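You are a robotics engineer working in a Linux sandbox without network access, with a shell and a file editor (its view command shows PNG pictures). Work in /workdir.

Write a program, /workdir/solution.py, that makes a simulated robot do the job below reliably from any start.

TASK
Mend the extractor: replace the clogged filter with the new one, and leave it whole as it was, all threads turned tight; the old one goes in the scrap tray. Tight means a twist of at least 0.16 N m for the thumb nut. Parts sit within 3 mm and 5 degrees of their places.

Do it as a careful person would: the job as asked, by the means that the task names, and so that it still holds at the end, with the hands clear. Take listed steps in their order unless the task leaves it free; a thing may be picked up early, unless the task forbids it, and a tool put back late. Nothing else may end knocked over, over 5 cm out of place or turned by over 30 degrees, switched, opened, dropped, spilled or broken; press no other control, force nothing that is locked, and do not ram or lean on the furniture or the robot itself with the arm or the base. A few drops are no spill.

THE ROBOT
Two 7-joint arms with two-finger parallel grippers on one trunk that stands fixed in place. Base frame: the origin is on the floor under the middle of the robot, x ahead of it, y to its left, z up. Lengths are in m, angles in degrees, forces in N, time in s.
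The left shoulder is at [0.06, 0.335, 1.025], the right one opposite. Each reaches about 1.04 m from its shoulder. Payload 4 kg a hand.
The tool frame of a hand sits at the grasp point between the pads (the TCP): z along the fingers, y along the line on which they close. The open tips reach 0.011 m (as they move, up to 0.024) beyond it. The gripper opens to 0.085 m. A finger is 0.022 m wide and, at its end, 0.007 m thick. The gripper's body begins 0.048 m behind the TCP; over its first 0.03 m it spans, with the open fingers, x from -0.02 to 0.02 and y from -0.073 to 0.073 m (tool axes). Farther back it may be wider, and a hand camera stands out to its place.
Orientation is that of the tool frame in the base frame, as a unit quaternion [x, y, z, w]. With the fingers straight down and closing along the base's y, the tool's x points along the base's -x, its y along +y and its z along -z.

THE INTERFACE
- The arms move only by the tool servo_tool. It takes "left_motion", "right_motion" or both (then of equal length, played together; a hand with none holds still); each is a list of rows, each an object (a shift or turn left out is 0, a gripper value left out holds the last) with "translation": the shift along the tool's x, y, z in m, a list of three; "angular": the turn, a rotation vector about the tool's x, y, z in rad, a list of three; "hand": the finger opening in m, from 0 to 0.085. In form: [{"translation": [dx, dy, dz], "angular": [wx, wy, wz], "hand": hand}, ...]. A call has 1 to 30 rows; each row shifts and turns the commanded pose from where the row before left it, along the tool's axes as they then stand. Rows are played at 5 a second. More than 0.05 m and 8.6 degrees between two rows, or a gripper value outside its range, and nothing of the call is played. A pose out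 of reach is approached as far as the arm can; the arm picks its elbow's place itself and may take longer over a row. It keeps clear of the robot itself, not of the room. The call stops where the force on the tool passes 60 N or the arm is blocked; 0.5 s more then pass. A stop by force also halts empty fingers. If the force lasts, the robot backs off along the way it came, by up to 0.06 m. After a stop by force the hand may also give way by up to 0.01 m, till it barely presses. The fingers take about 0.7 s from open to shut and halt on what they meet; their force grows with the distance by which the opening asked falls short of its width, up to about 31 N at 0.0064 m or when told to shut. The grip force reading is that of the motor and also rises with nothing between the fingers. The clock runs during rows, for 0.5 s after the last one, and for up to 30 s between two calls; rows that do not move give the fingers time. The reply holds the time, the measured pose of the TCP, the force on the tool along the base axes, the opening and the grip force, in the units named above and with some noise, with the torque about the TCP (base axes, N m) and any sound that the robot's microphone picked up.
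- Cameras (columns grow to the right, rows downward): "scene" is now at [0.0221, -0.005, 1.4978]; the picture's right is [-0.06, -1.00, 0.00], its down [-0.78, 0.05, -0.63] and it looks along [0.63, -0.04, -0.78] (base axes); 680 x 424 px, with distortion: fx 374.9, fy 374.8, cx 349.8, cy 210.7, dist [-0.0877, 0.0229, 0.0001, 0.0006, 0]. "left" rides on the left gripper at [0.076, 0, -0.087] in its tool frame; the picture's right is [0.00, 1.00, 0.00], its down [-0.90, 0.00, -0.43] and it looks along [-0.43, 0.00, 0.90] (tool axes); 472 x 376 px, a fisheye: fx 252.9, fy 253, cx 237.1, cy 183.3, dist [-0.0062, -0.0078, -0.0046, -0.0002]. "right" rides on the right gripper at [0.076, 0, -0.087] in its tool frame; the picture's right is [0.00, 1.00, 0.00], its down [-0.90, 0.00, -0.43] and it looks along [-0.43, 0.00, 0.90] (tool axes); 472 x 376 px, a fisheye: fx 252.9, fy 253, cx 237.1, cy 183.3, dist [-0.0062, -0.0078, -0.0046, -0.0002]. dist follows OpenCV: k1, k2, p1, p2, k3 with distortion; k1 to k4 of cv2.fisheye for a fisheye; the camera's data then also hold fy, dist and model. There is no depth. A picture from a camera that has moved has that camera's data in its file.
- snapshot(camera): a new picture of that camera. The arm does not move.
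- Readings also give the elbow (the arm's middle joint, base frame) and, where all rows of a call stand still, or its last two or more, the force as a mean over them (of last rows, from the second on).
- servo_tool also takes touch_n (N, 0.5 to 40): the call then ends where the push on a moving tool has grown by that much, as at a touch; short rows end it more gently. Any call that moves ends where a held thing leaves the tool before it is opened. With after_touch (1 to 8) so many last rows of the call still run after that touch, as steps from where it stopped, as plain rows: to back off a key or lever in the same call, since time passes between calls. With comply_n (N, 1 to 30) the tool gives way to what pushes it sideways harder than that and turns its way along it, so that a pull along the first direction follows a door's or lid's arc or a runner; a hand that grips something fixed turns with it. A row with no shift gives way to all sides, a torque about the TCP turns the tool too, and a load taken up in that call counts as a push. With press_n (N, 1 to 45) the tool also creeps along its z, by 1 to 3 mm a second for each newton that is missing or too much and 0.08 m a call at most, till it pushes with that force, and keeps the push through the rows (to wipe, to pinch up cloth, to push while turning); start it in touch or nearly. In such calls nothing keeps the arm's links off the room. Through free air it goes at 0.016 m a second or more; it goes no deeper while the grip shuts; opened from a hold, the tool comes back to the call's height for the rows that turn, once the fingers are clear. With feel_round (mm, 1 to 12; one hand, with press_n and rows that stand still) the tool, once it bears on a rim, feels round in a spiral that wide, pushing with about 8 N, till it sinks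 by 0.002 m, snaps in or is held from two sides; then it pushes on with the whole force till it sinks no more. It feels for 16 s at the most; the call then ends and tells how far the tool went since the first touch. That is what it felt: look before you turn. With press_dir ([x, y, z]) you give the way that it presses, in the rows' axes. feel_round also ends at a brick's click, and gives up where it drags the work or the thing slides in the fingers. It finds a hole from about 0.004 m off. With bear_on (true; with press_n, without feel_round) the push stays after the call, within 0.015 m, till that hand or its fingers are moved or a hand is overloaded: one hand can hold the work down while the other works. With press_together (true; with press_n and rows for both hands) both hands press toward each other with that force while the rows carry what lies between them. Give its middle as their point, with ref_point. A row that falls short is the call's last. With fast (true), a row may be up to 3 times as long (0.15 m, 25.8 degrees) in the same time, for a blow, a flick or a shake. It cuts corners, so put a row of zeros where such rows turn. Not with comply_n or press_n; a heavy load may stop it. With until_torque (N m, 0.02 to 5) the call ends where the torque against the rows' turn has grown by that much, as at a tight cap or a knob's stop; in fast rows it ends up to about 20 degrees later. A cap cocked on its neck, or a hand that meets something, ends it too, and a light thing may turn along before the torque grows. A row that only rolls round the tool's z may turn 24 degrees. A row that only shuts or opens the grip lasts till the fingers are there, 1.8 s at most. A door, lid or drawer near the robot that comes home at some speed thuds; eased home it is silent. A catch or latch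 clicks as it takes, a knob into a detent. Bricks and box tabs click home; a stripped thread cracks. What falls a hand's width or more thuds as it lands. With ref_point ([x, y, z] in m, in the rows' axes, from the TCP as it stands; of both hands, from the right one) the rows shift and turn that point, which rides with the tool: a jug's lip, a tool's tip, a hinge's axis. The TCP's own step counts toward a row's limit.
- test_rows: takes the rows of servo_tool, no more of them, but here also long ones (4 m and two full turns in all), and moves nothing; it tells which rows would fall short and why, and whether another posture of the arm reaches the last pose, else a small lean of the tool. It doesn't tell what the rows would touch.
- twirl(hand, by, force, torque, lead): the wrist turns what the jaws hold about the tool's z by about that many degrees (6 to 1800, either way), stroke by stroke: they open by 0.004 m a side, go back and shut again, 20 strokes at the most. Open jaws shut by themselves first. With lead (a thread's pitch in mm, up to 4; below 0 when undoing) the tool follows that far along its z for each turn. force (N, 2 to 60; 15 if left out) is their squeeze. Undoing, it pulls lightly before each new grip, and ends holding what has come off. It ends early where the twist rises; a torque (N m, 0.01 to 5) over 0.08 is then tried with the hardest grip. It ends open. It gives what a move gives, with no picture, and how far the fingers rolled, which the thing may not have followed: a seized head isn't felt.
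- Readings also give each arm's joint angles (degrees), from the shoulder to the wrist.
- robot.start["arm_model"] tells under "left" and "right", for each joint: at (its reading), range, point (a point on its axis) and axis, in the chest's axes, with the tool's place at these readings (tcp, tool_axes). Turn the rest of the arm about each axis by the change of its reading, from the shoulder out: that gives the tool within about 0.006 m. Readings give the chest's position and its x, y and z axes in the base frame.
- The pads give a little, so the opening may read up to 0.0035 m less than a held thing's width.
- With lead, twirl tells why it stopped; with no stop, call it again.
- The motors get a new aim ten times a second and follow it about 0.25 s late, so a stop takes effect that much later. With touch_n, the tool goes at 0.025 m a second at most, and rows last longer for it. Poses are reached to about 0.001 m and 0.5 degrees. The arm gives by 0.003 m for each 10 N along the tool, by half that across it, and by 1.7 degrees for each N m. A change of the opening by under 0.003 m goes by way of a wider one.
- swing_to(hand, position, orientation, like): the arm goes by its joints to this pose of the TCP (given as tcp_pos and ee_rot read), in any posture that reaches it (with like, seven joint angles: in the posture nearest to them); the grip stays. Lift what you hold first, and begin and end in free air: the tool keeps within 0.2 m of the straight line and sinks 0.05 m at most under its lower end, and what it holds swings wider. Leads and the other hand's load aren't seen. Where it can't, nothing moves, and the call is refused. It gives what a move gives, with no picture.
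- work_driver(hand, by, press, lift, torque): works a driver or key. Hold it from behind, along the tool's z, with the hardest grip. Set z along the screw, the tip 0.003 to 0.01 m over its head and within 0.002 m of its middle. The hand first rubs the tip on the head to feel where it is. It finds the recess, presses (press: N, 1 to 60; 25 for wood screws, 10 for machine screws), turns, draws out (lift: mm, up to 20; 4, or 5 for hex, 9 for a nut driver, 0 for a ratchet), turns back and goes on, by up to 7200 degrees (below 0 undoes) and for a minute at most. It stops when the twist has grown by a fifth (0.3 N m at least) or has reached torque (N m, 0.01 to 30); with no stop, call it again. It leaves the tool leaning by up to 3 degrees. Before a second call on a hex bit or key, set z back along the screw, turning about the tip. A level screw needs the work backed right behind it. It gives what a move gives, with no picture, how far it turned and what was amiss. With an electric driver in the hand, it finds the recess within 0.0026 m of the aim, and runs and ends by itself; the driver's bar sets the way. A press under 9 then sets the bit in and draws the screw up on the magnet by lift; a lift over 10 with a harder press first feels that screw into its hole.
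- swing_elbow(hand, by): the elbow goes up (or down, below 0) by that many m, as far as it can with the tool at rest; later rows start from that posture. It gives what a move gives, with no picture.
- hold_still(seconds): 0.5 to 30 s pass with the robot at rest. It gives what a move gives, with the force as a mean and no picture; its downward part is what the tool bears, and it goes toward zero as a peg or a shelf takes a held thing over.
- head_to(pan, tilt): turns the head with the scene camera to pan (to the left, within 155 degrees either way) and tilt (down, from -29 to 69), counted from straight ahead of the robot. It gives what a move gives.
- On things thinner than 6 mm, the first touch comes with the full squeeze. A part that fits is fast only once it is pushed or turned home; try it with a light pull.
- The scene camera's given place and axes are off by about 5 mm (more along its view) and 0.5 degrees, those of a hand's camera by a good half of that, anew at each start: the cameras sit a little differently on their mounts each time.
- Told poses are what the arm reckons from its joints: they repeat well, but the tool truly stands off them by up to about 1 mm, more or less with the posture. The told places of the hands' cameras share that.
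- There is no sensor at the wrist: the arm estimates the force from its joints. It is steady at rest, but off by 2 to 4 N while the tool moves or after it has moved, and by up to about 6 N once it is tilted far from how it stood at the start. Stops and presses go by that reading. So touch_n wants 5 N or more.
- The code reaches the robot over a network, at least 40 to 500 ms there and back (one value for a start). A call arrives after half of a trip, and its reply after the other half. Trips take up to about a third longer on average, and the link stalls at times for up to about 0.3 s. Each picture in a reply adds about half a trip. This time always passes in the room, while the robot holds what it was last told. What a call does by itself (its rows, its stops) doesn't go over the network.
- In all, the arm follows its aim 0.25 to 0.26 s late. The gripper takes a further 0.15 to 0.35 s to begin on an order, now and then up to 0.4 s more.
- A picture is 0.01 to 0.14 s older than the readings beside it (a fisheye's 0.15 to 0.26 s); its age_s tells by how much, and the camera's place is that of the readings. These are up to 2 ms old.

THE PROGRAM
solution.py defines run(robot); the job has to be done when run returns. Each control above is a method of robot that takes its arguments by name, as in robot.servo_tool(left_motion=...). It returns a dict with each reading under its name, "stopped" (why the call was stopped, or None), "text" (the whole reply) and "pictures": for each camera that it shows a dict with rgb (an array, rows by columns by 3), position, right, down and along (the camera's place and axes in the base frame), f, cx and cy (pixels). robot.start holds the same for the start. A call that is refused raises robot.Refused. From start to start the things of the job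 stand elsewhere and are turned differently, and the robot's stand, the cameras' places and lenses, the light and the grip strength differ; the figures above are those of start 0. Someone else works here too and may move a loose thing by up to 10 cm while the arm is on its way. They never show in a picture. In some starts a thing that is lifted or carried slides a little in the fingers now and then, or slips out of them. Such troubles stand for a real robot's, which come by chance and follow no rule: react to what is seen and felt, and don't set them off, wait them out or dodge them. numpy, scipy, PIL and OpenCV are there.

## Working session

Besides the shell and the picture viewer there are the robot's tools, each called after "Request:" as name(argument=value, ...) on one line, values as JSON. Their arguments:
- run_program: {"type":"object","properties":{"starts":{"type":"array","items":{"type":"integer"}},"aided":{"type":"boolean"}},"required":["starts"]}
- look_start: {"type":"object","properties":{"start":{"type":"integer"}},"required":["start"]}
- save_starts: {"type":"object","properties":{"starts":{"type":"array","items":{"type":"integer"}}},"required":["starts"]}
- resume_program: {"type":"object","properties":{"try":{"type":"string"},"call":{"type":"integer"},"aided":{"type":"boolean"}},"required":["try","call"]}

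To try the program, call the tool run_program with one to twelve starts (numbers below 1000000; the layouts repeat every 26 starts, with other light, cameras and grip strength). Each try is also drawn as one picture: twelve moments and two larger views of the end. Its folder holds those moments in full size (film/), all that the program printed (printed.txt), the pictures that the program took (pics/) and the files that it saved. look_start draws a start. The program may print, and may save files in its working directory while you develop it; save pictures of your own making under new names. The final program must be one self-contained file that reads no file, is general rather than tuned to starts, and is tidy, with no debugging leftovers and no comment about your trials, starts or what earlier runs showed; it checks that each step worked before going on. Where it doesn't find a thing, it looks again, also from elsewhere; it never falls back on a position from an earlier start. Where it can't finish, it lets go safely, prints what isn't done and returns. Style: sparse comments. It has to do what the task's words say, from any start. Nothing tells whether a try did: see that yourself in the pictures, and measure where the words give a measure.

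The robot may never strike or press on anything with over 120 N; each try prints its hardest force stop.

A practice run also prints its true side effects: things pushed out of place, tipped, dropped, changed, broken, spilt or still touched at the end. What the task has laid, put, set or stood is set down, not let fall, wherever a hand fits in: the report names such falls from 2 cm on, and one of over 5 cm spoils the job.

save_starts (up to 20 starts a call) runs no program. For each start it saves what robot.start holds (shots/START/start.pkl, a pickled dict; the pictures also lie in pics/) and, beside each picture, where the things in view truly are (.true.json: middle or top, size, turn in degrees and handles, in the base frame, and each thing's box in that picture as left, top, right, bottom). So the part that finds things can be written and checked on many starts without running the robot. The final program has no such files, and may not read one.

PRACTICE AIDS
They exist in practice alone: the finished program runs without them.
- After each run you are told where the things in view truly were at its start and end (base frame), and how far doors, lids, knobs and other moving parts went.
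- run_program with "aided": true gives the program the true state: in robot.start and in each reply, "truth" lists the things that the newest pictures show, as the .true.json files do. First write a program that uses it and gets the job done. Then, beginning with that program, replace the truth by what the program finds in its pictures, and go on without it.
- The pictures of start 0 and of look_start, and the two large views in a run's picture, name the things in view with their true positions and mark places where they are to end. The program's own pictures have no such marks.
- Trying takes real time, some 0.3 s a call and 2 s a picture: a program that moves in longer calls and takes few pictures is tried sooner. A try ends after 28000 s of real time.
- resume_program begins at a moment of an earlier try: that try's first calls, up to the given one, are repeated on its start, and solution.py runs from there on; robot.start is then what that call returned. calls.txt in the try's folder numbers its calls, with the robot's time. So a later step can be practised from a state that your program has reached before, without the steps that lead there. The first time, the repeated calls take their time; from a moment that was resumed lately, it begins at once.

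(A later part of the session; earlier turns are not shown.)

```bash
cd /workdir && cat > dev/lg.sh <<'E'
#!/bin/bash
# lg.sh run from to [all]
awk -v a=$2 -v b=$3 '{n=substr($2,2)+0} n>=a&&n<=b' runs/$1/log.txt | if [ -n "$4" ]; then grep -v '  hold_'; else grep -v '  servo\|  hold_\| locate \| recover$'; fi | sed 's/^ *[0-9.]* //; s/  */ /g; s/true yaw/ty/; s/clogged filter/old/g; s/thumb nut/nut/g; s/stopped in row/row/; s/(left hand)//; s/(right hand)//' | cut -c1-${W:-150}
E
chmod +x dev/lg.sh; grep -n '!!' runs/014_start{2,6,9,11,22}/log.txt | cut -c1-120 | sed 's/runs.014_//; s/.log.txt:[0-9]*://' ; dev/lg.sh 014_start2 150 300 | head -50
```

```text
start2 423.9 #158 !! locate Setback('the clogged filter slipped out of the fingers')
start2 488.7 #185 !! pick Setback('the fingers do not get down beside the clogged filter')
start2 520.8 #202 !! pick Setback('the fingers do not get down beside the clogged filter')
start2 549.4 #217 !! pick Setback('the clogged filter is no longer there')
start2 598.5 #236 !! pick Setback('the clogged filter is no longer there')
start2 648.8 #255 !! pick Setback('the clogged filter is no longer there')
start2 766.8 #309 !! pick Setback('the new filter is no longer there')
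start6 535.4 #190 !! locate Setback('the clogged filter is not to be seen')
start6 960.4 #375 !! fit_onto Setback('the left arm does not get where it should')
start6 987.8 #391 !! pick Setback('the thumb nut is stuck')
start61008.7 #406 !! pick Setback('the thumb nut is stuck')
start61278.0 #511 !! locate Setback('the clogged filter is not to be seen')
start9 379.1 #128 !! take_up Setback('the guard slipped out of the fingers')
start11  53.4 #24 !! calibrate Setback('the guard is not where it was')
start11 360.4 #120 !! hover Setback('the thumb nut slipped out of the fingers')
start22 531.9 #216 !! pick Setback('the guard is no longer there')
#152 take_up left old
#156 hold old change [-0.1, 0.1, 0.1] [0.0, 0.3, -0.1] 0.92 1 [698.4, -55.2, 871.0] y90.2 t0.3 ERR [0.4, -0.2, 0.0] ty -90.0 tilt 0
#162 sight extractor None [] others ['0.99', '0.52'] 6 
#162 sight old None [] others ['0.56', '0.54'] 26 
#165 sight old [579.4, 92.7, 755.2] y90.8 t0.0 ['0.61/1.00'] others ['0.56', '0.50'] 5 ERR [11.4, 0.7, -13.8] ty -91.0 tilt 17
#168 sight extractor [700.1, -54.5, 818.7] y90.2 t0.0 ['0.91/0.44'] others ['0.75', '0.58'] 6 ERR [2.1, 0.5, 0.7] ty -90.0 tilt 0
#168 sight old [569.3, 86.1, 768.3] y89.9 t17.0 ['0.74/1.00'] others ['0.65', '0.52'] 27 ERR [1.3, -5.9, -0.7] ty -91.0 tilt 17
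#171 sight scrap tray [710.8, 157.7, 769.4] y174.6 t0.0 ['0.88/0.96'] others ['0.59', '0.56'] 6 ERR [0.8, -0.3, -0.6] ty -96.0 tilt 0
#171 pick left old
#174 sight old [570.8, 92.1, 763.0] y90.0 t10.3 ['0.77/0.74'] others ['0.63', '0.55'] 26 ERR [2.8, 0.1, -6.0] ty -91.0 tilt 17
#178 sight old [571.7, 91.6, 752.9] y89.7 t0.0 ['0.50/0.77'] others ['0.41', '0.39'] 5 ERR [3.7, -0.4, -16.1] ty -91.0 tilt 17
#182 sight old [574.6, 91.2, 756.1] y89.8 t0.0 ['0.48/0.77'] others ['0.38', '0.24'] 5 ERR [5.6, 0.2, -12.9] ty -91.0 tilt 17
#185 !! pick Setback('the fingers do not get down beside the old')
#190 sight extractor [699.8, -54.4, 818.9] y90.1 t0.0 ['0.90/0.45'] others ['0.75', '0.48'] 6 ERR [1.8, 0.6, 0.9] ty -90.0 tilt 0
#190 sight old [573.7, 91.5, 769.0] y89.9 t17.6 ['0.91/1.00'] others ['0.68', '0.57'] 27 ERR [1.7, -0.5, -1.0] ty -91.0 tilt 18
#193 sight scrap tray [712.3, 157.7, 769.4] y175.0 t0.0 ['0.87/0.96'] others ['0.58', '0.56'] 6 ERR [1.3, -0.3, -0.6] ty -95.0 tilt 0
#193 pick left old
#196 sight old [576.8, 92.2, 757.7] y90.1 t0.0 ['0.55/0.74'] others ['0.41', '0.38'] 5 ERR [4.8, 0.2, -12.3] ty -91.0 tilt 18
#200 sight old [577.5, 92.1, 755.3] y89.9 t0.0 ['0.47/0.77'] others ['0.34', '0.22'] 5 ERR [5.5, 0.1, -14.7] ty -91.0 tilt 18
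#202 !! pick Setback('the fingers do not get down beside the old')
#207 sight extractor [699.9, -54.3, 818.9] y90.2 t0.0 ['0.91/0.43'] others ['0.75', '0.60'] 6 ERR [1.9, 0.7, 0.9] ty -90.0 tilt 0
#207 sight old [574.3, 92.0, 769.3] y90.1 t17.7 ['0.94/1.00'] others ['0.61', '0.55'] 27 ERR [1.3, -0.0, -0.7] ty -90.0 tilt 18
#210 sight scrap tray [713.3, 158.0, 769.3] y175.2 t0.0 ['0.87/0.96'] others ['0.59', '0.55'] 6 ERR [1.3, 0.0, -0.7] ty -95.0 tilt 0
#210 pick left old
#213 sight old [578.0, 92.4, 758.2] y89.9 t0.0 ['0.57/0.76'] others ['0.46', '0.33'] 5 ERR [5.0, 0.4, -11.8] ty -90.0 tilt 18
#217 sight old None [] others ['0.72', '0.59'] 26 
#217 !! pick Setback('the old is no longer there')
#222 sight extractor [700.0, -54.5, 818.7] y90.2 t0.0 ['0.93/0.45'] others ['0.75', '0.42'] 6 ERR [2.0, 0.5, 0.7] ty -90.0 tilt 0
#222 sight old [574.5, 91.8, 768.9] y90.0 t17.7 ['0.93/1.00'] others ['0.55', '0.54'] 27 ERR [1.5, -0.2, -1.1] ty -90.0 tilt 18
#225 sight scrap tray [713.2, 157.8, 769.5] y175.2 t0.0 ['0.87/0.96'] others ['0.59', '0.57'] 6 ERR [1.2, -0.2, -0.5] ty -95.0 tilt 0
#225 pick left old
#228 sight old [576.3, 92.5, 763.6] y90.0 t10.7 ['0.77/0.77'] others ['0.66', '0.57'] 26 ERR [3.3, 0.5, -6.4] ty -90.0 tilt 18
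#232 sight old [577.6, 92.1, 753.5] y89.8 t0.0 ['0.49/0.76'] others ['0.39', '0.37'] 5 ERR [4.6, 0.1, -16.5] ty -90.0 tilt 18
#236 sight old None [] others ['0.73', '0.57'] 26 
#236 !! pick Setback('the old is no longer there')
#241 sight extractor [700.0, -54.6, 818.8] y90.1 t0.0 ['0.92/0.43'] others ['0.42', '0.37'] 6 ERR [2.0, 0.4, 0.8] ty -90.0 tilt 0
#241 sight old [576.2, 90.7, 769.2] y90.0 t17.6 ['0.95/1.00'] others ['0.60', '0.55'] 27 ERR [1.2, -0.3, 0.2] ty -90.0 tilt 17
#244 sight scrap tray [715.3, 157.9, 769.4] y175.4 t0.0 ['0.87/0.96'] others ['0.58', '0.56'] 6 ERR [1.3, -0.1, -0.6] ty -95.0 tilt 0
#244 pick left old
#247 sight old [577.7, 91.7, 763.5] y90.0 t11.2 ['0.85/0.76'] others ['0.72', '0.64'] 26 ERR [2.7, 0.7, -5.5] ty -90.0 tilt 17
#251 sight old [579.0, 91.6, 753.1] y89.9 t0.0 ['0.47/0.76'] others ['0.39', '0.37'] 5 ERR [4.0, 0.6, -15.9] ty -90.0 tilt 17
#255 sight old None [] others ['0.75', '0.67'] 26 
#255 !! pick Setback('the old is no longer there')
#260 sight extractor [700.0, -54.4, 818.9] y90.1 t0.0 ['0.89/0.44'] others ['0.74', '0.47'] 6 ERR [2.0, 0.6, 0.9] ty -90.0 tilt 0
#260 sight old [579.6, 90.7, 769.3] y90.4 t17.4 ['0.94/1.00'] others ['0.57', '0.57'] 27 ERR [1.6, -0.3, 0.3] ty -90.0 tilt 18
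#263 sight scrap tray [718.1, 158.1, 769.5] y175.5 t0.0 ['0.88/0.96'] others ['0.59', '0.56'] 6 ERR [1.1, 0.1, -0.5] ty -95.0 tilt 0
#263 pick left old
#266 sight old [581.2, 91.1, 763.6] y90.4 t10.9 ['0.80/0.76'] others ['0.74', '0.70'] 26 ERR [3.2, 0.1, -5.4] ty -90.0 tilt 18
#270 sight old [582.3, 91.2, 753.5] y90.4 t0.0 ['0.50/0.76'] others ['0.38', '0.37'] 5 ERR [4.3, 0.2, -15.5] ty -90.0 tilt 18
#274 sight old [579.9, 90.9, 771.1] y90.6 t11.9 ['0.75/0.73'] others ['0.45', '0.38'] 26 ERR [0.9, -0.1, 2.1] ty -90.0 tilt 18
```

```bash
cd /workdir && grep -ho "('sound[^)]*)\|('heard[^)]*)\|crack[a-z]*\|thud[a-z]*" runs/014_start*/log.txt | sort | uniq -c; dev/lg.sh 014_start2 303 314 | grep 'new f'; echo; dev/lg.sh 014_start6 165 196 | grep 'sight old' | cut -c1-110; W=170 dev/lg.sh 014_start6 366 392 all | grep -v 'sight guard\|locate'; echo;  dev/lg.sh 014_start11 18 30 ; dev/lg.sh 014_start11 118 128;  dev/lg.sh 014_start22 210 222 | grep sight; dev/lg.sh 014_start9 126 136
```

```text
#305 sight new filter [730.5, -368.7, 752.5] y173.4 t0.0 ['0.80/0.51'] others ['0.76', '0.52'] 6 ERR [25.5, -2.7, 0.5] ty 174.0 tilt 0
#309 sight new filter None [] others ['0.44', '0.41'] 27 
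#309 !! pick Setback('the new filter is no longer there')
#314 sight new filter None [] others ['0.66', '0.66'] 27 

#169 sight old None [] others ['0.65', '0.65'] 27 
#172 sight old [679.6, 212.0, 750.1] y95.7 t0.0 ['0.61/1.00'] others ['0.62', '0.60'] 6 ERR [5.6, 0.0, -5.9] t
#175 sight old None [] others ['0.65', '0.64'] 27 
#178 sight old None [] others ['0.62', '0.62'] 27 
#181 sight old [674.3, 209.5, 754.2] y95.8 t0.0 ['0.70/0.74'] others ['0.52', '0.48'] 6 ERR [0.3, -2.5, -1.8] 
#184 sight old None [] others ['0.61', '0.45'] 27 
#187 sight old None [] others ['0.61', '0.61'] 27 
#190 sight old None [] others ['0.57', '0.50'] 27 
#193 sight old [673.8, 211.7, 755.4] y95.7 t0.0 ['0.67/1.00'] others ['0.44', '0.43'] 6 ERR [-0.2, -0.3, -0.6]
#367 hold nut change [0.1, 0.0, -0.1] [0.0, -0.1, -0.0] 0.78 1 [705.1, 62.4, 859.7] y-34.2 t0.2 ERR [-0.9, 0.4, -1.3] ty 11.0 tilt 1
#368 servo l 3 [705.1, 62.6, 840.5] q3,7 -17.2 67.5 f [-1.5, -2.6, -1.0] tz 0.04 gap 0.0253 32.3 
#369 servo l 7 {'touch_n': 6} [704.9, 62.4, 833.9] q3,7 -17.1 67.4 f [-0.4, -0.1, 0.7] tz 0.1 gap 0.0253 33.4 row 6 : touch 
#371 servo l 4 {'touch_n': 6} [705.0, 62.3, 834.0] q3,7 -17.1 67.3 f [-2.6, -0.3, 2.2] tz 0.11 gap 0.0253 32.6 row 3 : touch 
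#373 servo l 10 {'press_n': 8, 'feel_round': 3} [701.7, 66.7, 828.1] q3,7 -16.8 67.3 f [-0.6, 10.5, 8.8] tz -0.09 gap 0.025 33.3 [('the left tool went since the first tou
#373 release left
#374 servo l 1 [701.6, 66.8, 828.0] q3,7 -16.7 67.3 f [-1.9, 0.3, 1.0] tz 0.01 gap 0.0387 0.1 
#375 servo l 4 [696.6, 57.6, 869.1] q3,7 -16.9 67.9 f [-1.4, 0.0, 0.4] tz -0.05 gap 0.0387 0.1 
#375 !! fit_onto Setback('the left arm does not get where it should')
#375 recover
#376 servo l 7 [681.9, 62.6, 970.0] q3,7 -16.0 70.5 f [-2.2, -1.6, -1.5] tz -0.08 gap 0.0387 0.0 
#377 swing l 0 {'position': [0.42, 0.4, 1.024], 'like': [-3.2, 26.6, -32.4, 80.1, 14.3, 77.3, np.float64(60.000000000000014)], 'orientation': [-0.7071067811865475, 0.7071
#378 servo r 1 [420.5, -399.8, 1000.6] q3,7 -60.5 82.9 f [1.1, -1.4, -0.4] tz 0.05 gap 0.0141 0.1 
#379 servo l 14 [699.9, 75.4, 875.0] q3,7 -27.0 65.4 f [-1.6, -0.3, 0.0] tz 0.21 gap 0.0851 0.1 
#381 sight nut [701.6, 66.7, 843.7] y0.0 t0.0 ['0.89/1.00'] others ['0.24', '0.21'] 9 ERR [-0.4, 0.7, -2.3] ty 10.0 tilt 0
#381 pick left nut
#382 servo l 5 [701.3, 66.5, 851.9] q3,7 -21.5 62.1 f [-2.0, -2.0, 0.6] tz 0.03 gap 0.0474 0.0 
#384 sight nut [701.5, 66.9, 844.3] y-0.0 t0.0 ['0.75/1.00'] others ['0.39', '0.39'] 9 ERR [-0.5, 0.9, -1.7] ty 10.0 tilt 0
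#385 servo l 2 [701.9, 66.8, 852.3] q3,7 -21.2 62.2 f [0.3, -1.0, 0.7] tz 0.01 gap 0.0474 0.0 
#386 servo l 11 {'touch_n': 7} [701.6, 67.3, 829.6] q3,7 -21.1 61.8 f [-0.6, -1.0, 0.7] tz 0.05 gap 0.0474 0.1 
#387 servo l 1 [701.4, 67.3, 829.7] q3,7 -21.1 61.9 f [-1.6, -0.5, -0.1] tz -0.01 gap 0.0256 32.8 
#387 take_up left nut
#388 servo l 5 {'touch_n': 7} [701.3, 67.4, 829.5] q3,7 -21.0 61.8 f [0.0, -0.1, 0.6] tz 0.09 gap 0.0253 32.7 row 3 : touch 
#390 servo l 2 {'touch_n': 6} [701.3, 67.4, 829.5] q3,7 -21.0 61.9 f [-0.3, -0.8, 0.5] tz -0.01 gap 0.0253 32.9 
#390 release left
#391 servo l 1 [701.6, 67.4, 830.8] q3,7 -21.0 61.9 f [-1.7, 0.8, 1.3] tz -0.08 gap 0.039 0.0 
#391 !! pick Setback('the nut is stuck')
#391 recover
#392 servo l 4 [701.3, 67.1, 874.6] q3,7 -20.9 63.1 f [-0.2, -1.3, -0.1] tz -0.03 gap 0.039 0.2 

#24 sight guard [594.1, 47.5, 812.0] y90.0 t0.0 ['0.82/0.91'] others ['0.51', '0.50'] 11 ERR [-3.9, 2.5, -10.0] ty -90.0 tilt 0
#24 !! calibrate Setback('the guard is not where it was')
#25 calibrate right
#119 hold nut change [-0.4, -0.1, 0.0] [0.0, 0.1, 0.0] 0.82 1 [598.4, -28.1, 888.4] y30.1 t0.3 ERR [0.4, -0.1, 0.4] ty -104.0 tilt 0
#119 set_down right [553.9, -97.8, 758.1] y90.0 t0.0 
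#119 hover right [553.9, -97.8, 758.1] y90.0 t0.0 
#120 !! hover Setback('the nut slipped out of the fingers')
#125 sight nut [552.9, -97.7, 758.2] y-0.0 t0.0 ['0.89/1.00'] others ['0.55', '0.33'] 27 ERR [-0.1, 0.3, 0.2] ty 135.0 tilt 0
#128 sight guard [597.5, 45.4, 822.2] y90.8 t0.0 ['0.84/0.90'] others ['0.63', '0.54'] 11 ERR [0.5, 0.4, 0.2] ty -89.0 tilt 0
#128 pick right guard
#210 sight extractor [697.9, 45.5, 817.5] y90.0 t0.0 ['0.89/0.88'] others ['0.64', '0.60'] 6 ERR [-0.1, 0.5, -0.5] ty -90.0 tilt 0
#210 sight new filter [697.9, 45.5, 803.5] y90.0 t0.0 [] others [] 1 ERR [-1.1, -0.5, -0.5] ty -90.0 tilt 0
#213 sight guard [589.7, -153.6, 744.6] y89.9 t0.0 ['0.87/1.00'] others ['0.59', '0.58'] 11 ERR [-0.3, 0.4, 0.6] ty -90.0 tilt 0
#216 sight guard None [] others ['0.62', '0.53'] 32 
#220 sight guard [617.8, -237.4, 744.1] y90.2 t0.0 ['0.84/0.90'] others ['0.60', '0.57'] 11 ERR [-0.2, 0.6, 0.1] ty -90.0 tilt 0
#126 take_up right guard
#128 !! take_up Setback('the guard slipped out of the fingers')
#133 sight guard [648.9, -55.2, 822.6] y90.0 t0.1 ['0.81/0.88'] others ['0.58', '0.56'] 10 ERR [0.9, -0.2, 0.6] ty -90.0 tilt 0
#133 pick right guard
#136 sight guard [648.8, -55.5, 822.5] y90.0 t0.0 ['0.85/0.66'] others ['0.54', '0.52'] 10 ERR [0.8, -0.5, 0.5] ty -90.0 tilt 0
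```

```bash
cd /workdir; ls; wc -l src/*; cat build.sh; cat src/a_vision.py
```

```text
__pycache__
build.sh
dev
pics
runs
shots
solution.py
src
start0
  372 src/a_vision.py
  154 src/b_arm.py
  788 src/c_job.py
   87 src/z_debug.py
 1401 total
#!/bin/bash
cd /workdir; cat src/a_vision.py src/b_arm.py src/c_job.py > dev/sol.py
if [ "$1" = final ]; then cp dev/sol.py solution.py; else cat dev/sol.py src/z_debug.py > solution.py; fi
python -m py_compile solution.py && wc -l solution.py
"""Replace the clogged filter of the fume extractor and put it together again."""
from collections import namedtuple
from contextlib import suppress
from copy import copy

import cv2
import numpy as np
from scipy.spatial.transform import Rotation

UP = np.array([0.0, 0.0, 1.0])

# The extractor's measures (m).
HOUSING_HEIGHT = 0.078
GUARD_THICKNESS = 0.004
NUT_HEIGHT = 0.018
STUD = 0.073
THREAD = 0.006
PITCH = 0.001
FILTER_SINK = 0.014
TRAY_DEPTH = 0.026


# ---------------------------------------------------------------- geometry

def rot(axis, degrees):
    return Rotation.from_euler(axis, degrees, degrees=True).as_matrix()


def from_vec(vector):
    return Rotation.from_rotvec(vector).as_matrix()


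def to_vec(matrix):
    return Rotation.from_matrix(matrix).as_rotvec()


def wrap(degrees, period=360):
    return (degrees + period / 2) % period - period / 2


def flat(vector):
    return float(np.hypot(vector[0], vector[1]))


class Pose:
    def __init__(self, p, R=np.eye(3)):
        self.p, self.R = np.array(p, float), R

    def __matmul__(self, other):
        if isinstance(other, Pose):
            return Pose(self @ other.p, self.R @ other.R)
        return np.asarray(other, float) @ self.R.T + self.p

    def inv(self):
        return Pose(-self.p @ self.R, self.R.T)

    def moved(self, by):
        return Pose(self.p + by, self.R)

    def nudged(self, twist):
        return self @ Pose(twist[:3], from_vec(twist[3:]))

    def level(self, z):
        return Pose([self.p[0], self.p[1], z], rot('z', self.yaw))

    @property
    def yaw(self):
        return float(np.degrees(np.arctan2(self.R[1, 0] - self.R[0, 1], self.R[0, 0] + self.R[1, 1])))

    @property
    def angle(self):
        return float(np.degrees(np.linalg.norm(to_vec(self.R))))

    @property
    def tilt(self):
        return float(np.degrees(np.arccos(np.clip(self.R[2, 2], -1, 1))))


# ---------------------------------------------------------------- pictures

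class View:
    """A picture, its camera and the pixels that show the room."""

    def __init__(self, picture):
        self.lens = picture
        self.rgb = np.asarray(picture['rgb'], np.float32)
        axes = np.column_stack([picture[k] for k in ('right', 'down', 'along')])
        self.camera = Pose(picture['position'], Rotation.from_matrix(axes).as_matrix())
        self.fisheye = picture.get('model') == 'fisheye'
        self.open = np.zeros(self.rgb.shape[:2], np.float32)
        self.open[2:-2, 2:-2] = 1

    def without_fingers(self, gap):
        v, u = np.indices(self.open.shape)
        u, v = u - self.lens['cx'], v - self.lens['cy']
        outline = np.interp(np.abs(u) - 1000 * gap, [-9, -8, 24, 50, 92, 200], [140, 17, 17, 62, 67, 127])
        view = copy(self)
        view.open = self.open * ((v < outline) & (np.hypot(u, v) < 268))
        return view

    def without(self, points):
        hull = cv2.convexHull(np.clip(self.project(points), -2000, 2000).astype(np.int32))
        view = copy(self)
        view.open = cv2.polylines(cv2.fillConvexPoly(self.open.copy(), hull, 0), [hull], True, 0, 8)
        return view

    def project(self, points):
        x, y, z = np.moveaxis(self.camera.inv() @ points, -1, 0)
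        lens, k = self.lens, self.lens['dist']
        if self.fisheye:
            r = np.hypot(x, y) + 1e-12
            t = np.minimum(np.arctan2(r, z), 1.45)
            s = t * np.polyval([k[3], k[2], k[1], k[0], 1], t * t) / r
            u, v = x * s, y * s
        else:
            a, b = x / np.maximum(z, 1e-3), y / np.maximum(z, 1e-3)
            r2 = np.minimum(a * a + b * b, 3)
            s = np.polyval([k[4], k[1], k[0], 1], r2)
            u = a * s + 2 * k[2] * a * b + k[3] * (r2 + 2 * a * a)
            v = b * s + 2 * k[3] * a * b + k[2] * (r2 + 2 * b * b)
        return np.stack([lens['cx'] + lens['f'] * u, lens['cy'] + lens['fy'] * v], -1)

    def ground(self, pixel, z):
        """The point at height z that a pixel shows."""
        lens = self.lens
        K = np.array([[lens['f'], 0, lens['cx']], [0, lens['fy'], lens['cy']], [0, 0, 1]])
        undo = cv2.fisheye.undistortPoints if self.fisheye else cv2.undistortPoints
        xy = undo(np.array([[pixel]], float), K, np.array(lens['dist'], float))
        ray = self.camera.R @ np.append(xy, 1)
        return self.camera.p + ray * (z - self.camera.p[2]) / min(ray[2], -1e-3)

    def read(self, uv, image=None):
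        image = self.rgb if image is None else image
        grid = uv.reshape(len(uv), -1, 2).astype(np.float32)
        return cv2.remap(image, grid, None, cv2.INTER_LINEAR).reshape(uv.shape[:-1] + image.shape[2:])

    def shows(self, uv):
        return self.read(uv, self.open) > 0.99

    def colour(self, points):
        uv = self.project(points)
        seen = self.shows(uv)
        return np.median(self.read(uv)[seen], axis=0) + 1 if seen.sum() > 3 else np.full(3, np.nan)

    def plan(self, middle, half, z, cell):
        """The picture as seen from above: ground points, their colours, which are in sight."""
        x, y = (middle[i] + np.arange(-half[i], half[i], cell) for i in (0, 1))
        points = np.stack(np.broadcast_arrays(x[:, None], y[None, :], z), -1)
        uv = self.project(points)
        return points, self.read(uv), self.shows(uv)


# ---------------------------------------------------------------- the parts' edges
# A part's frame has its origin in the middle of its top face, z up and x along the line of the
# studs. Edges run anticlockwise; an edge's key is the way the colour changes from its left to its
# right (zero: any way).

ANY = np.zeros(3)
LIGHTER = np.ones(3) / np.sqrt(3)
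REDDER = np.array([1.0, -0.7, -0.3])


def line(a, b, key, step=0.005):
    a, b = np.array(a, float), np.array(b, float)
    length = np.linalg.norm(b - a)
    n = max(1, round(length / step))
    points = a + np.outer((np.arange(n) + 0.5) / n, b - a)
    return np.hstack([points, np.tile(np.r_[(b - a) / length, key], (n, 1))])


def rectangle(eye, hx, hy, key, depth=0.0, trim=0.004, step=0.005):
    """Outline of a block: where the eye sees a side face, the outline is that face's foot."""
    corners = np.array([[hx, -hy], [hx, hy], [-hx, hy], [-hx, -hy], [hx, -hy]])
    sides = []
    for a, b in zip(corners, corners[1:]):
        t = (b - a) / np.linalg.norm(b - a)
        z = -depth if (eye[:2] - a) @ [t[1], -t[0]] > 0 else 0.0
        sides.append(line([*(a + trim * t), z], [*(b - trim * t), z], key, step))
    return np.vstack(sides)


def circle(eye, radius, key, top=0.0, depth=0.0, n=24):
    angle = 2 * np.pi * np.arange(n) / n
    c, s = np.cos(angle), np.sin(angle)
    facing = eye[0] * c + eye[1] * s > radius
    z = top - depth * (facing if eye[2] > top else ~facing)
    return np.column_stack([radius * c, radius * s, z, -s, c, 0 * c, np.tile(key, (n, 1))])


def shifted(edges, by):
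    return edges + np.r_[by, np.zeros(6)]


def guard_edges(eye):
    bar = [line([x, a, 0], [x, b, 0], ANY) for x in (-0.003, 0.003)
           for a, b in ((-0.055, -0.024), (0.024, 0.055))]
    return np.vstack([rectangle(eye, 0.083, 0.066, ANY), rectangle(eye, 0.0589, 0.0578, ANY),
                      circle(eye, 0.0115, LIGHTER, 0.019, 0.015), *bar])


def closed_extractor_edges(eye):
    tops = [np.array([x, 0, NUT_HEIGHT]) for x in (-STUD, STUD)]
    nuts = [shifted(circle(eye - top, 0.0122, -REDDER, 0.0, 0.0123, 32), top) for top in tops]
    return np.vstack([guard_edges(eye), *nuts])


def housing_edges(eye):
    rim = rectangle(eye, 0.084, 0.068, ANY, trim=0.007, step=0.004)
    beyond = ((eye - rim[:, :3])[:, :2] * rim[:, [4, 3]] * [1, -1]).sum(1) / eye[2]
    recess = shifted(rectangle(eye, 0.0597, 0.0597, LIGHTER), -0.0018 * UP)
    return np.vstack([rim[(beyond < 0) | (beyond > 0.15)], recess])


def bar_edges(key):
    return np.vstack([line([a * s, -0.005 * s, 0], [b * s, -0.005 * s, 0], key, 0.003)
                      for s in (-1, 1) for a, b in ((-0.052, -0.024), (0.024, 0.052))])


def new_filter_edges(eye):
    ends = [line([0.054 * s, a * s, 0], [0.054 * s, b * s, 0], -LIGHTER, 0.004)
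            for s in (-1, 1) for a, b in ((-0.05, -0.008), (0.008, 0.05)) if eye[2] < 0.4]
    return np.vstack([rectangle(eye, 0.059, 0.059, LIGHTER, 0.012, step=0.004), bar_edges(LIGHTER), *ends])


def old_filter_edges(eye):
    return np.vstack([rectangle(eye, 0.059, 0.059, ANY, 0.012), bar_edges(-LIGHTER),
                      rectangle(eye, 0.054, 0.054, LIGHTER, step=0.008)])


def sunk_filter_edges(pleats):
    """A filter down in the housing; pleats is how they differ from its frame."""
    return lambda eye: np.vstack([rectangle(eye, 0.054, 0.054, -pleats, step=0.008), bar_edges(pleats)])


def nut_edges(eye):
    return np.vstack([circle(eye, 0.0122, ANY, 0.0, 0.0123, 40), circle(eye, 0.003, ANY, n=12)])


def tray_edges(eye):
    return rectangle(eye, 0.095, 0.080, -REDDER, 0.024, trim=0.015, step=0.007)


# ---------------------------------------------------------------- finding and fitting

Fit = namedtuple('Fit', 'pose score seen')


def strength(slope, key):
    return np.where(key.any(-1), (slope * key).sum(-1), np.linalg.norm(slope, axis=-1))


def fit(view, model, start, spread, axes=np.eye(3), reaches=None):
    """Draw a model's edges onto the picture's. spread: how far it may shift and turn about axes."""
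    reaches = reaches or ((6, 4, 2.5, 2, 1.5) if view.fisheye else (2, 1.5, 1.5))
    frame = np.kron(np.eye(2), start.R.T @ axes)
    pose, prior = start, frame / np.square(spread) @ frame.T
    for reach in reaches:
        edges = model(pose.inv() @ view.camera.p)
        uv = view.project(pose @ edges[:, :3])
        along = view.project(pose @ (edges[:, :3] + 1e-4 * edges[:, 3:6])) - uv
        along /= np.linalg.norm(along, axis=1, keepdims=True) + 1e-12
        normal = along[:, ::-1] * [-1, 1]
        seen = view.shows(uv + 2 * normal) & view.shows(uv - 2 * normal)
        if seen.sum() < 12:
            return Fit(start, 0.0, 0.0)
        edges, uv, along, normal = edges[seen], uv[seen], along[seen], normal[seen]
        offsets = np.arange(-reach - 1, reach + 1.1, 0.5)
        across = uv[:, None] + offsets[:, None] * normal[:, None]
        profile = sum(view.read(across + k * along[:, None]) for k in (-1.5, -0.5, 0.5, 1.5)) / 4
        slope = strength(profile[:, 2:] - profile[:, :-2], edges[:, None, 6:])
        before, here, after = slope[:, :-2], slope[:, 1:-1], slope[:, 2:]
        peaks = np.where((here >= before) & (here > after), here, 0)
        offsets = offsets[2:-2]
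        i = np.arange(len(uv)), np.argmax(peaks / (1 + (offsets / reach) ** 2), axis=1)
        bend = np.minimum(before[i] - 2 * here[i] + after[i], -1e-6)
        miss = offsets[i[1]] + np.clip(0.25 * (before[i] - after[i]) / bend, -0.25, 0.25)
        trust = np.clip((peaks[i] - 2.5) / 7, 0, 1)
        J = np.column_stack([((view.project(pose.nudged(d) @ edges[:, :3]) - uv) * normal).sum(1)
                             for d in 1e-5 * np.eye(6)]) / 1e-5
        strayed = start.inv() @ pose
        strayed, step = np.r_[strayed.p, to_vec(strayed.R)], np.zeros(6)
        for scale in np.geomspace(reach, reach / 4, 6):
            weight = trust / (1 + ((miss - J @ step) / scale) ** 2)
            step = np.linalg.solve(J.T * weight @ J + prior, J.T * weight @ miss - prior @ strayed)
        pose = pose.nudged(step)
    return Fit(pose, float(np.mean(trust * np.exp(-((miss - J @ step) / 0.9) ** 2))), float(seen.mean()))


def search(view, model, middle, half, z, cell, yaws, count=5):
    """Likely level poses of a model at height z within a rectangle."""
    pad = int(0.135 / cell)
    points, rgb, seen = view.plan(middle, np.add(half, pad * cell), z, cell)
    rgb = cv2.GaussianBlur(rgb, (0, 0), 0.7)
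    gx, gy = (cv2.Sobel(rgb, -1, *d, scale=1 / 8) for d in ((0, 1), (1, 0)))
    seen = cv2.erode(np.uint8(seen), np.ones((5, 5))) > 0
    maps = {}

    def response(sector, key):
        if (sector, *key) not in maps:
            a = np.radians(10.0 * sector)
            across = np.maximum(strength(gx * np.cos(a) + gy * np.sin(a), key), 0) ** 2
            along = strength(gy * np.cos(a) - gx * np.sin(a), key) ** 2
            match = np.clip((across - along) / (across + along + 30), 0, 1).astype(np.float32)
            maps[(sector, *key)] = np.where(seen, cv2.dilate(match, np.ones((2, 2))), np.float32(0.3))
        return maps[(sector, *key)]

    h, w = np.array(seen.shape) - 2 * pad
    best, best_yaw = np.zeros((h, w), np.float32), np.zeros((h, w))
    eye = view.camera.p - [middle[0], middle[1], z]
    for yaw in yaws:
        R = rot('z', yaw)
        edges = model(eye @ R)[::2]
        p, t = edges[:, :3] @ R.T, edges[:, 3:6] @ R.T
        cells = np.rint((eye[:2] + (p - eye)[:, :2] * eye[2] / (eye[2] - p[:, 2:])) / cell).astype(int)
        sectors = np.rint(np.degrees(np.arctan2(-t[:, 0], t[:, 1])) / 10).astype(int) % 36
        score = np.zeros((h, w), np.float32)
        for (i, j), sector, key in zip(np.clip(cells + pad, 0, 2 * pad), sectors, edges[:, 6:]):
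            score += response(sector, key)[i:i + h, j:j + w]
        best_yaw[score > best] = yaw
        best = np.maximum(best, score)
    poses, near = [], int(0.012 / cell)
    for _ in range(count):
        i, j = np.unravel_index(np.argmax(best), best.shape)
        poses.append(Pose(points[i + pad, j + pad], rot('z', best_yaw[i, j])))
        best[max(i - near, 0):i + near + 1, max(j - near, 0):j + near + 1] = 0
    return poses


def orange_spots(view):
    r, g, b = np.moveaxis(cv2.GaussianBlur(view.rgb, (0, 0), 0.8), -1, 0)
    orange = (r > 50) & (g < 0.68 * r) & (b < 0.48 * r) & (g - b > 0.13 * (r - b))
    orange = cv2.morphologyEx(np.uint8(orange), cv2.MORPH_OPEN, np.ones((3, 3)))
    _, _, stats, middles = cv2.connectedComponentsWithStats(orange)
    return zip(middles[1:], stats[1:, cv2.CC_STAT_AREA])


def grid(xs, ys, z=0.0):
    return np.array([[x, y, z] for x in xs for y in ys])


def pleats_and_bar(view, pose):
    pleats = grid(np.linspace(-0.045, 0.045, 7), (-0.04, -0.03, -0.02, 0.02, 0.03, 0.04))
    bar = grid(np.outer((-1, 1), np.linspace(0.03, 0.05, 6)).ravel(), [0])
    return view.colour(pose @ pleats), view.colour(pose @ bar)


def same_pleats(first, second, corners):
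    """Whether the pleats within these corners of the first view stand alike in the second."""
    def ripple(view):
        slope = np.abs(cv2.Sobel(cv2.GaussianBlur(np.log(view.rgb.mean(-1) + 4), (0, 0), 0.8), -1, 0, 1))
        return slope - cv2.GaussianBlur(slope, (0, 0), 3)

    inside = cv2.erode(first.open - first.without(corners).open, np.ones((17, 17))) > 0
    a, b = ripple(first)[inside], ripple(second)
    match = [np.corrcoef(a, np.roll(b, shift, 0)[inside])[0, 1] for shift in range(-9, 10)]
    return max(match[8:11]) >= max(*match, 0.3)


def looks_new(view, pose):
    pleats, bar = pleats_and_bar(view, pose)
    return pleats[2] > 0.7 * pleats[0] and pleats.sum() > 1.2 * bar.sum()


def looks_clogged(view, pose):
    pleats, bar = pleats_and_bar(view, pose)
    return pleats[2] / pleats[0] < 0.78 * bar[2] / bar[0] and pleats[1] > 0.55 * pleats[0]


def looks_red(view, pose):
    r, g, b = view.colour(pose @ np.vstack([grid((-0.085, 0.085), np.linspace(-0.06, 0.06, 9)),
                                            grid(np.linspace(-0.07, 0.07, 9), (-0.072, 0.072))]))
    return max(g, b) < 0.6 * r
```

```bash
cd /workdir; cat src/b_arm.py; cat src/z_debug.py
```

```text
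# ---------------------------------------------------------------- an arm
# Poses of a hand are those of its fingertips.

TIP = Pose([0, 0, 0.024])
WRIST = 0.3335
REACH = 0.727
WIDE = 0.085
STILL = {}
SHUT = {'hand': 0.0}


class Setback(Exception):
    """A step went wrong; it may be tried again."""


def down(yaw, lean=0.0):
    """Fingers down; a lean tips the wrist away from the camera's side."""
    return rot('z', yaw) @ rot('y', 180 + lean)


def roll(degrees, sink=0.0):
    n = max(1, int(np.ceil(abs(degrees) / 23.5)))
    return [{'angular': [0, 0, float(np.radians(degrees)) / n], 'translation': [0, 0, sink / n]}] * n


def hand_points(gap):
    """Outermost points of the fingers, the gripper's body and its camera."""
    blocks = [(0, 0.011, gap / 2 + 0.007, 0), (0, 0.011, gap / 2 + 0.014, -0.02),
              (0, 0.018, gap / 2 + 0.035, -0.045), (0, 0.02, 0.073, -0.072),
              (0, 0.045, 0.06, -0.105), (0.076, 0.024, 0.024, -0.095)]
    return np.vstack([grid((x - hx, x, x + hx), (-hy, 0, hy), z) for x, hx, hy, z in blocks])


class Arm:
    def __init__(self, robot, side):
        self.robot, self.side = robot, side
        self.sign = 1 if side == 'left' else -1
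        self.work_yaw, self.middle_yaw = 90 * self.sign, 150 * self.sign
        self.shoulder = np.add(robot.start['chest position'], [0.06, 0.335 * self.sign, 0])
        self.load = self.held = self.width = self.view = self.hold_view = None
        self.cramped = False
        self.note(robot.start)
        self.camera_axes = self.tip.R.T @ View(robot.start['pictures'][side]).camera.R
        self.camera_place = self.tip.inv() @ robot.start['pictures'][side]['position']

    def note(self, reply):
        turn = Rotation.from_quat(reply[self.side + '_ee_rot']).as_matrix()
        self.tip = Pose(reply[self.side + '_tcp_pos'], turn) @ TIP
        self.yaw = self.heading(turn, self.middle_yaw - self.sign * reply[self.side + '_joint angles'][6])
        self.gap = reply[self.side + '_finger_gap']
        return reply['stopped']

    def heading(self, R, about=None):
        """The hand's yaw, counted from the middle of the wrist's range unless told otherwise."""
        about = self.middle_yaw if about is None else about
        return about + wrap(np.degrees(np.arctan2(-R[0, 1], R[1, 1])) - about)

    def overreach(self, pose):
        return np.linalg.norm(pose @ [0, 0, -WRIST] - self.shoulder) - REACH

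    def drawn_in(self, pose, slack=0.0):
        """The pose, brought toward the shoulder if it is out of reach."""
        out = pose @ [0, 0, -WRIST] - self.shoulder
        excess = flat(out) - np.sqrt((REACH + slack) ** 2 - out[2] ** 2)
        return pose.moved(-max(excess, 0) * out * [1, 1, 0] / flat(out))

    def path(self, goals, step):
        poses, a = [self.tip], self.yaw
        for goal in goals:
            start, b = poses[-1], self.heading(goal.R, a)
            if abs(b - a) > 20:
                b = self.heading(goal.R)
            base = rot('z', -a) @ start.R
            swing = to_vec(base.T @ rot('z', -b) @ goal.R)
            turn = abs(b - a) + np.degrees(np.linalg.norm(swing))
            n = int(np.ceil(max(np.linalg.norm(goal.p - start.p) / step, turn / 8, 1)))
            for t in np.arange(1, n + 1) / n:
                R = rot('z', a + t * (b - a)) @ base @ from_vec(t * swing)
                poses.append(self.drawn_in(Pose(start.p + t * (goal.p - start.p), R), 0.007))
            a = b
        return poses + poses[-1:]

    def play(self, rows, **until):
        """Play rows. Tells whether a stop that was asked for came; any other is a setback."""
        stopped = self.note(self.robot.servo_tool(**{self.side + '_motion': rows}, **until))
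        if self.load:
            self.check_load(stopped)
        if stopped and not until:
            raise Setback(f'the {self.side} arm was stopped: {stopped}')
        return bool(stopped)

    def check_load(self, wait):
        if wait:
            self.note(self.robot.hold_still(seconds=0.6))
        if self.gap < 0.5 * self.width:
            part, self.load = self.load, None
            part.pose, part.fell = self.tip @ self.held, True
            raise Setback(f'the {part.name} slipped out of the fingers')

    def go(self, *goals, step=0.035, hand=None, **until):
        poses = self.path(goals, step)
        changes = [TIP @ a.inv() @ b @ TIP.inv() for a, b in zip(poses, poses[1:])]
        rows = [{'translation': c.p.tolist(), 'angular': to_vec(c.R).tolist()} for c in changes]
        if hand is not None:
            rows[0]['hand'] = hand
        for i in range(0, len(rows), 30):
            if self.play(rows[i:i + 30], **until):
                return True
            miss = self.tip.inv() @ poses[min(i + 30, len(rows))]
            if np.linalg.norm(miss.p) > 0.012 or miss.angle > 7:
                self.cramped = True
                raise Setback(f'the {self.side} arm does not get where it should')
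        return False

    def swing(self, goal):
        """Go to a pose by the joints, into the posture that the arm had at first."""
        like = [*self.robot.start[self.side + '_joint angles'][:6], 150 - abs(self.heading(goal.R))]
        self.note(self.robot.swing_to(hand=self.side, position=(goal @ TIP.inv()).p.tolist(), like=like,
                                      orientation=Rotation.from_matrix(goal.R).as_quat().tolist()))
        self.cramped = False

    def settle(self, goal, within=0.0005):
        """Reach a pose closely. Tiny steps are not followed, so each try ends with a dip."""
        for _ in range(3):
            miss = goal.p - self.tip.p
            if flat(miss) < within and abs(miss[2]) < 2 * within and (self.tip.inv() @ goal).angle < 700 * within:
                return
            self.go(goal.moved(0.0025 * UP), goal, step=0.02)
        if np.linalg.norm(goal.p - self.tip.p) > 0.003:
            raise Setback(f'the {self.side} hand does not get where it should')

    def feel_down(self, z, force=6):
        """Sink to the height z or to a firm touch; tells how far above z the fingertips end."""
        for _ in range(3):
            before = self.tip.p[2]
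            goal = self.tip.moved((z - before) * UP)
            touched = self.go(goal, step=0.0025, touch_n=force)
            if not touched or self.tip.p[2] - z < 0.0055 or before - self.tip.p[2] < 0.0015:
                break
        return self.tip.p[2] - z

    def grip(self, width):
        self.play([{'hand': width}])

    def twirl(self, by, **options):
        return self.note(self.robot.twirl(hand=self.side, by=by, force=30, **options))

    def look(self):
        self.play([STILL])
        self.view = view = View(self.robot.snapshot(camera=self.side)['pictures'][self.side])
        view.camera.p = self.tip.p + view.camera.R @ self.camera_axes.T @ self.camera_place
        return view


import pickle, sys, traceback
_LOG = open('log.txt', 'w'); _S = {'t': 0, 'n': 0, 'truth': None, 'k': 0}
def _w(*a): print('%6.1f #%d' % (_S['t'], _S['n']), *a, file=_LOG, flush=True)
def _mm(p): return np.round(np.asarray(p) * 1000, 1).tolist()
def _ps(p): return 'None' if p is None else '%s y%.1f t%.1f' % (_mm(p.p), p.yaw, p.tilt)
class _Robot:
    def __init__(s, r): s.r = r; s.start = r.start; s.Refused = r.Refused
    def __getattr__(s, name):
        def f(**kw):
            _S['n'] += 1
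            if _S['t'] > 2000: raise SystemError('too long')
            rep = getattr(s.r, name)(**kw)
            _S['t'] = rep.get('clock', _S['t']); _S['truth'] = rep.get('truth') or _S['truth']
            if name != 'snapshot':
                side = kw.get('hand') or ('left' if 'left_motion' in kw else 'right' if 'right_motion' in kw else None)
                if side:
                    rows = kw.get(side + '_motion', [])
                    if rows != [STILL]:
                        tip = Pose(rep[side + '_tcp_pos'], Rotation.from_quat(rep[side + '_ee_rot']).as_matrix()) @ TIP
                        _w('   ', name[:5], side[0], len(rows), {k: v for k, v in kw.items() if 'motion' not in k and k not in ('hand', 'press_dir')} or '', _mm(tip.p), 'q3,7', rep[side + '_joint angles'][2], rep[side + '_joint angles'][6], 'f', rep[side + '_contact_force'], 'tz', rep[side + '_torque'][2], 'gap', rep[side + '_finger_gap'], rep[side + '_grip_force'], (rep['stopped'] or '').replace('the force on the tool changed by as much as was asked', 'touch').split('; the commanded')[0], [(k, v) for k, v in rep.items() if not k.startswith(('left_', 'right_', 'chest', 'head', 'text', 'stopped', 'clock', 'truth', 'pictures', 'left joints', 'right joints', 'stops so'))] or '')
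            return rep
        return f
_NAMES = {'extractor': 'fume extractor', 'guard': 'filter guard'}
_TOP = {'extractor': 0.031, 'guard': -0.008, 'clogged filter': 0.0, 'new filter': 0.0, 'thumb nut': 0.009, 'scrap tray': 0.015}
def _err(part, pose):
    T = [t for t in _S['truth'] or [] if t['name'] == _NAMES.get(part.name, part.name)]
    if not T or pose is None: return ''
    t = min(T, key=lambda t: flat(pose.p - t['centre']))
    return 'ERR %s true yaw %s tilt %s' % (_mm(pose.p - t['centre'] - _TOP[part.name] * UP), t['yaw'], t.get('tilt'))
_fits = []
_fit0 = fit
def fit(*a, **k):
    f = _fit0(*a, **k); _fits.append(f); return f
def _dump(tag, view, **k):
    pickle.dump(dict(n=_S['n'], p=view.camera.p, R=view.camera.R, **k), open('views.pkl', 'ab'))
_sight0 = Job.sight
def _sight(s, view, part, middle, half, *more):
    state = dict(parts=[(None if q.pose is None else (q.pose.p, q.pose.R), q.fell, getattr(q, 'on_stud', None)) for q in s.parts], index=s.parts.index(part), args=(middle, half, *more), open=np.packbits(view.open > 0), truth=_S['truth'])
    n0 = len(_fits) if _S['k'] else 0; del _fits[n0:]; _S['k'] += 1
    try: pose = _sight0(s, view, part, middle, half, *more)
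    finally: _S['k'] -= 1
    top = sorted(_fits, key=lambda f: -f.score); mine = [f for f in _fits if pose is not None and np.allclose(f.pose.p, pose.p)]
    _w('  sight', part.name, _ps(pose), ['%.2f/%.2f' % (f.score, f.seen) for f in mine[:1]], 'others', ['%.2f' % f.score for f in top if pose is None or flat(f.pose.p - pose.p) > 0.002 or abs(wrap(f.pose.yaw - pose.yaw, 180)) > 5][:2], len(_fits), _err(part, pose))
    if _S['k']: del _fits[n0:]
    _dump('sight', view, part=part.name, last=None if part.pose is None else (part.pose.p, part.pose.R), table=s.table, got=None if pose is None else (pose.p, pose.R), **state)
    return pose
Job.sight = _sight
_hold0 = Job.measure_hold
def _hold(s, arm):
    view = arm.view
    del _fits[:]; before = arm.tip @ arm.held
    _dump('hold', view, part=arm.load.name, tip=(arm.tip.p, arm.tip.R), held=(arm.held.p, arm.held.R), gap=arm.gap, truth=_S['truth'])
    try: _hold0(s, arm)
    finally:
        now = arm.tip @ arm.held
        _w('  hold', arm.load.name, 'change', _mm((now.p - before.p) @ arm.tip.R), np.round(np.degrees(to_vec(now.R @ before.R.T) @ arm.tip.R), 1).tolist(), '%.2f' % max(f.score for f in _fits), len(_fits), _ps(now), _err(arm.load, now))
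Job.measure_hold = _hold
_kept0 = Job.pleats_kept
_corr0 = np.corrcoef
def _kept(s, arm):
    _dump('hold', arm.view, part=arm.load.name, tip=(arm.tip.p, arm.tip.R), held=(arm.held.p, arm.held.R), gap=arm.gap, truth=_S['truth'])
    m = []
    def corr(*a): c = _corr0(*a); m.append(c[0, 1]); return c
    np.corrcoef = corr
    k = _kept0(s, arm); np.corrcoef = _corr0
    _w('  pleats', k, np.round(m[8:11], 2), 'max %.2f' % max(m), _ps(arm.tip @ arm.held), _err(arm.load, arm.tip @ arm.held))
    return k
Job.pleats_kept = _kept
def _trace(name):
    f0 = getattr(Job, name)
    def f(s, *a, **k):
        _w(name, *[getattr(x, 'name', None) or getattr(x, 'side', None) or (_ps(x) if isinstance(x, Pose) else '') for x in a])
        try: r = f0(s, *a, **k)
        except Exception as e:
            if not getattr(e, 'told', 0): _w('!!', name, repr(e)); e.told = 1
            raise
        if name == 'calibrate': _w('  camera', _mm(a[0].camera_place), 'table', s.table, 'shift', _mm(s.scene_shift), _ps(s.guard.pose))
        if name in ('nut_rise',): _w('  ->', name, r)
        return r
    setattr(Job, name, f)
for _n in 'survey calibrate feel_level locate pick take_up release hover set_down fit_onto unscrew tighten nut_rise recover'.split(): _trace(_n)
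_run0 = run
def run(robot):
    try: _run0(_Robot(robot))
    except Exception: _w(traceback.format_exc()); raise
```

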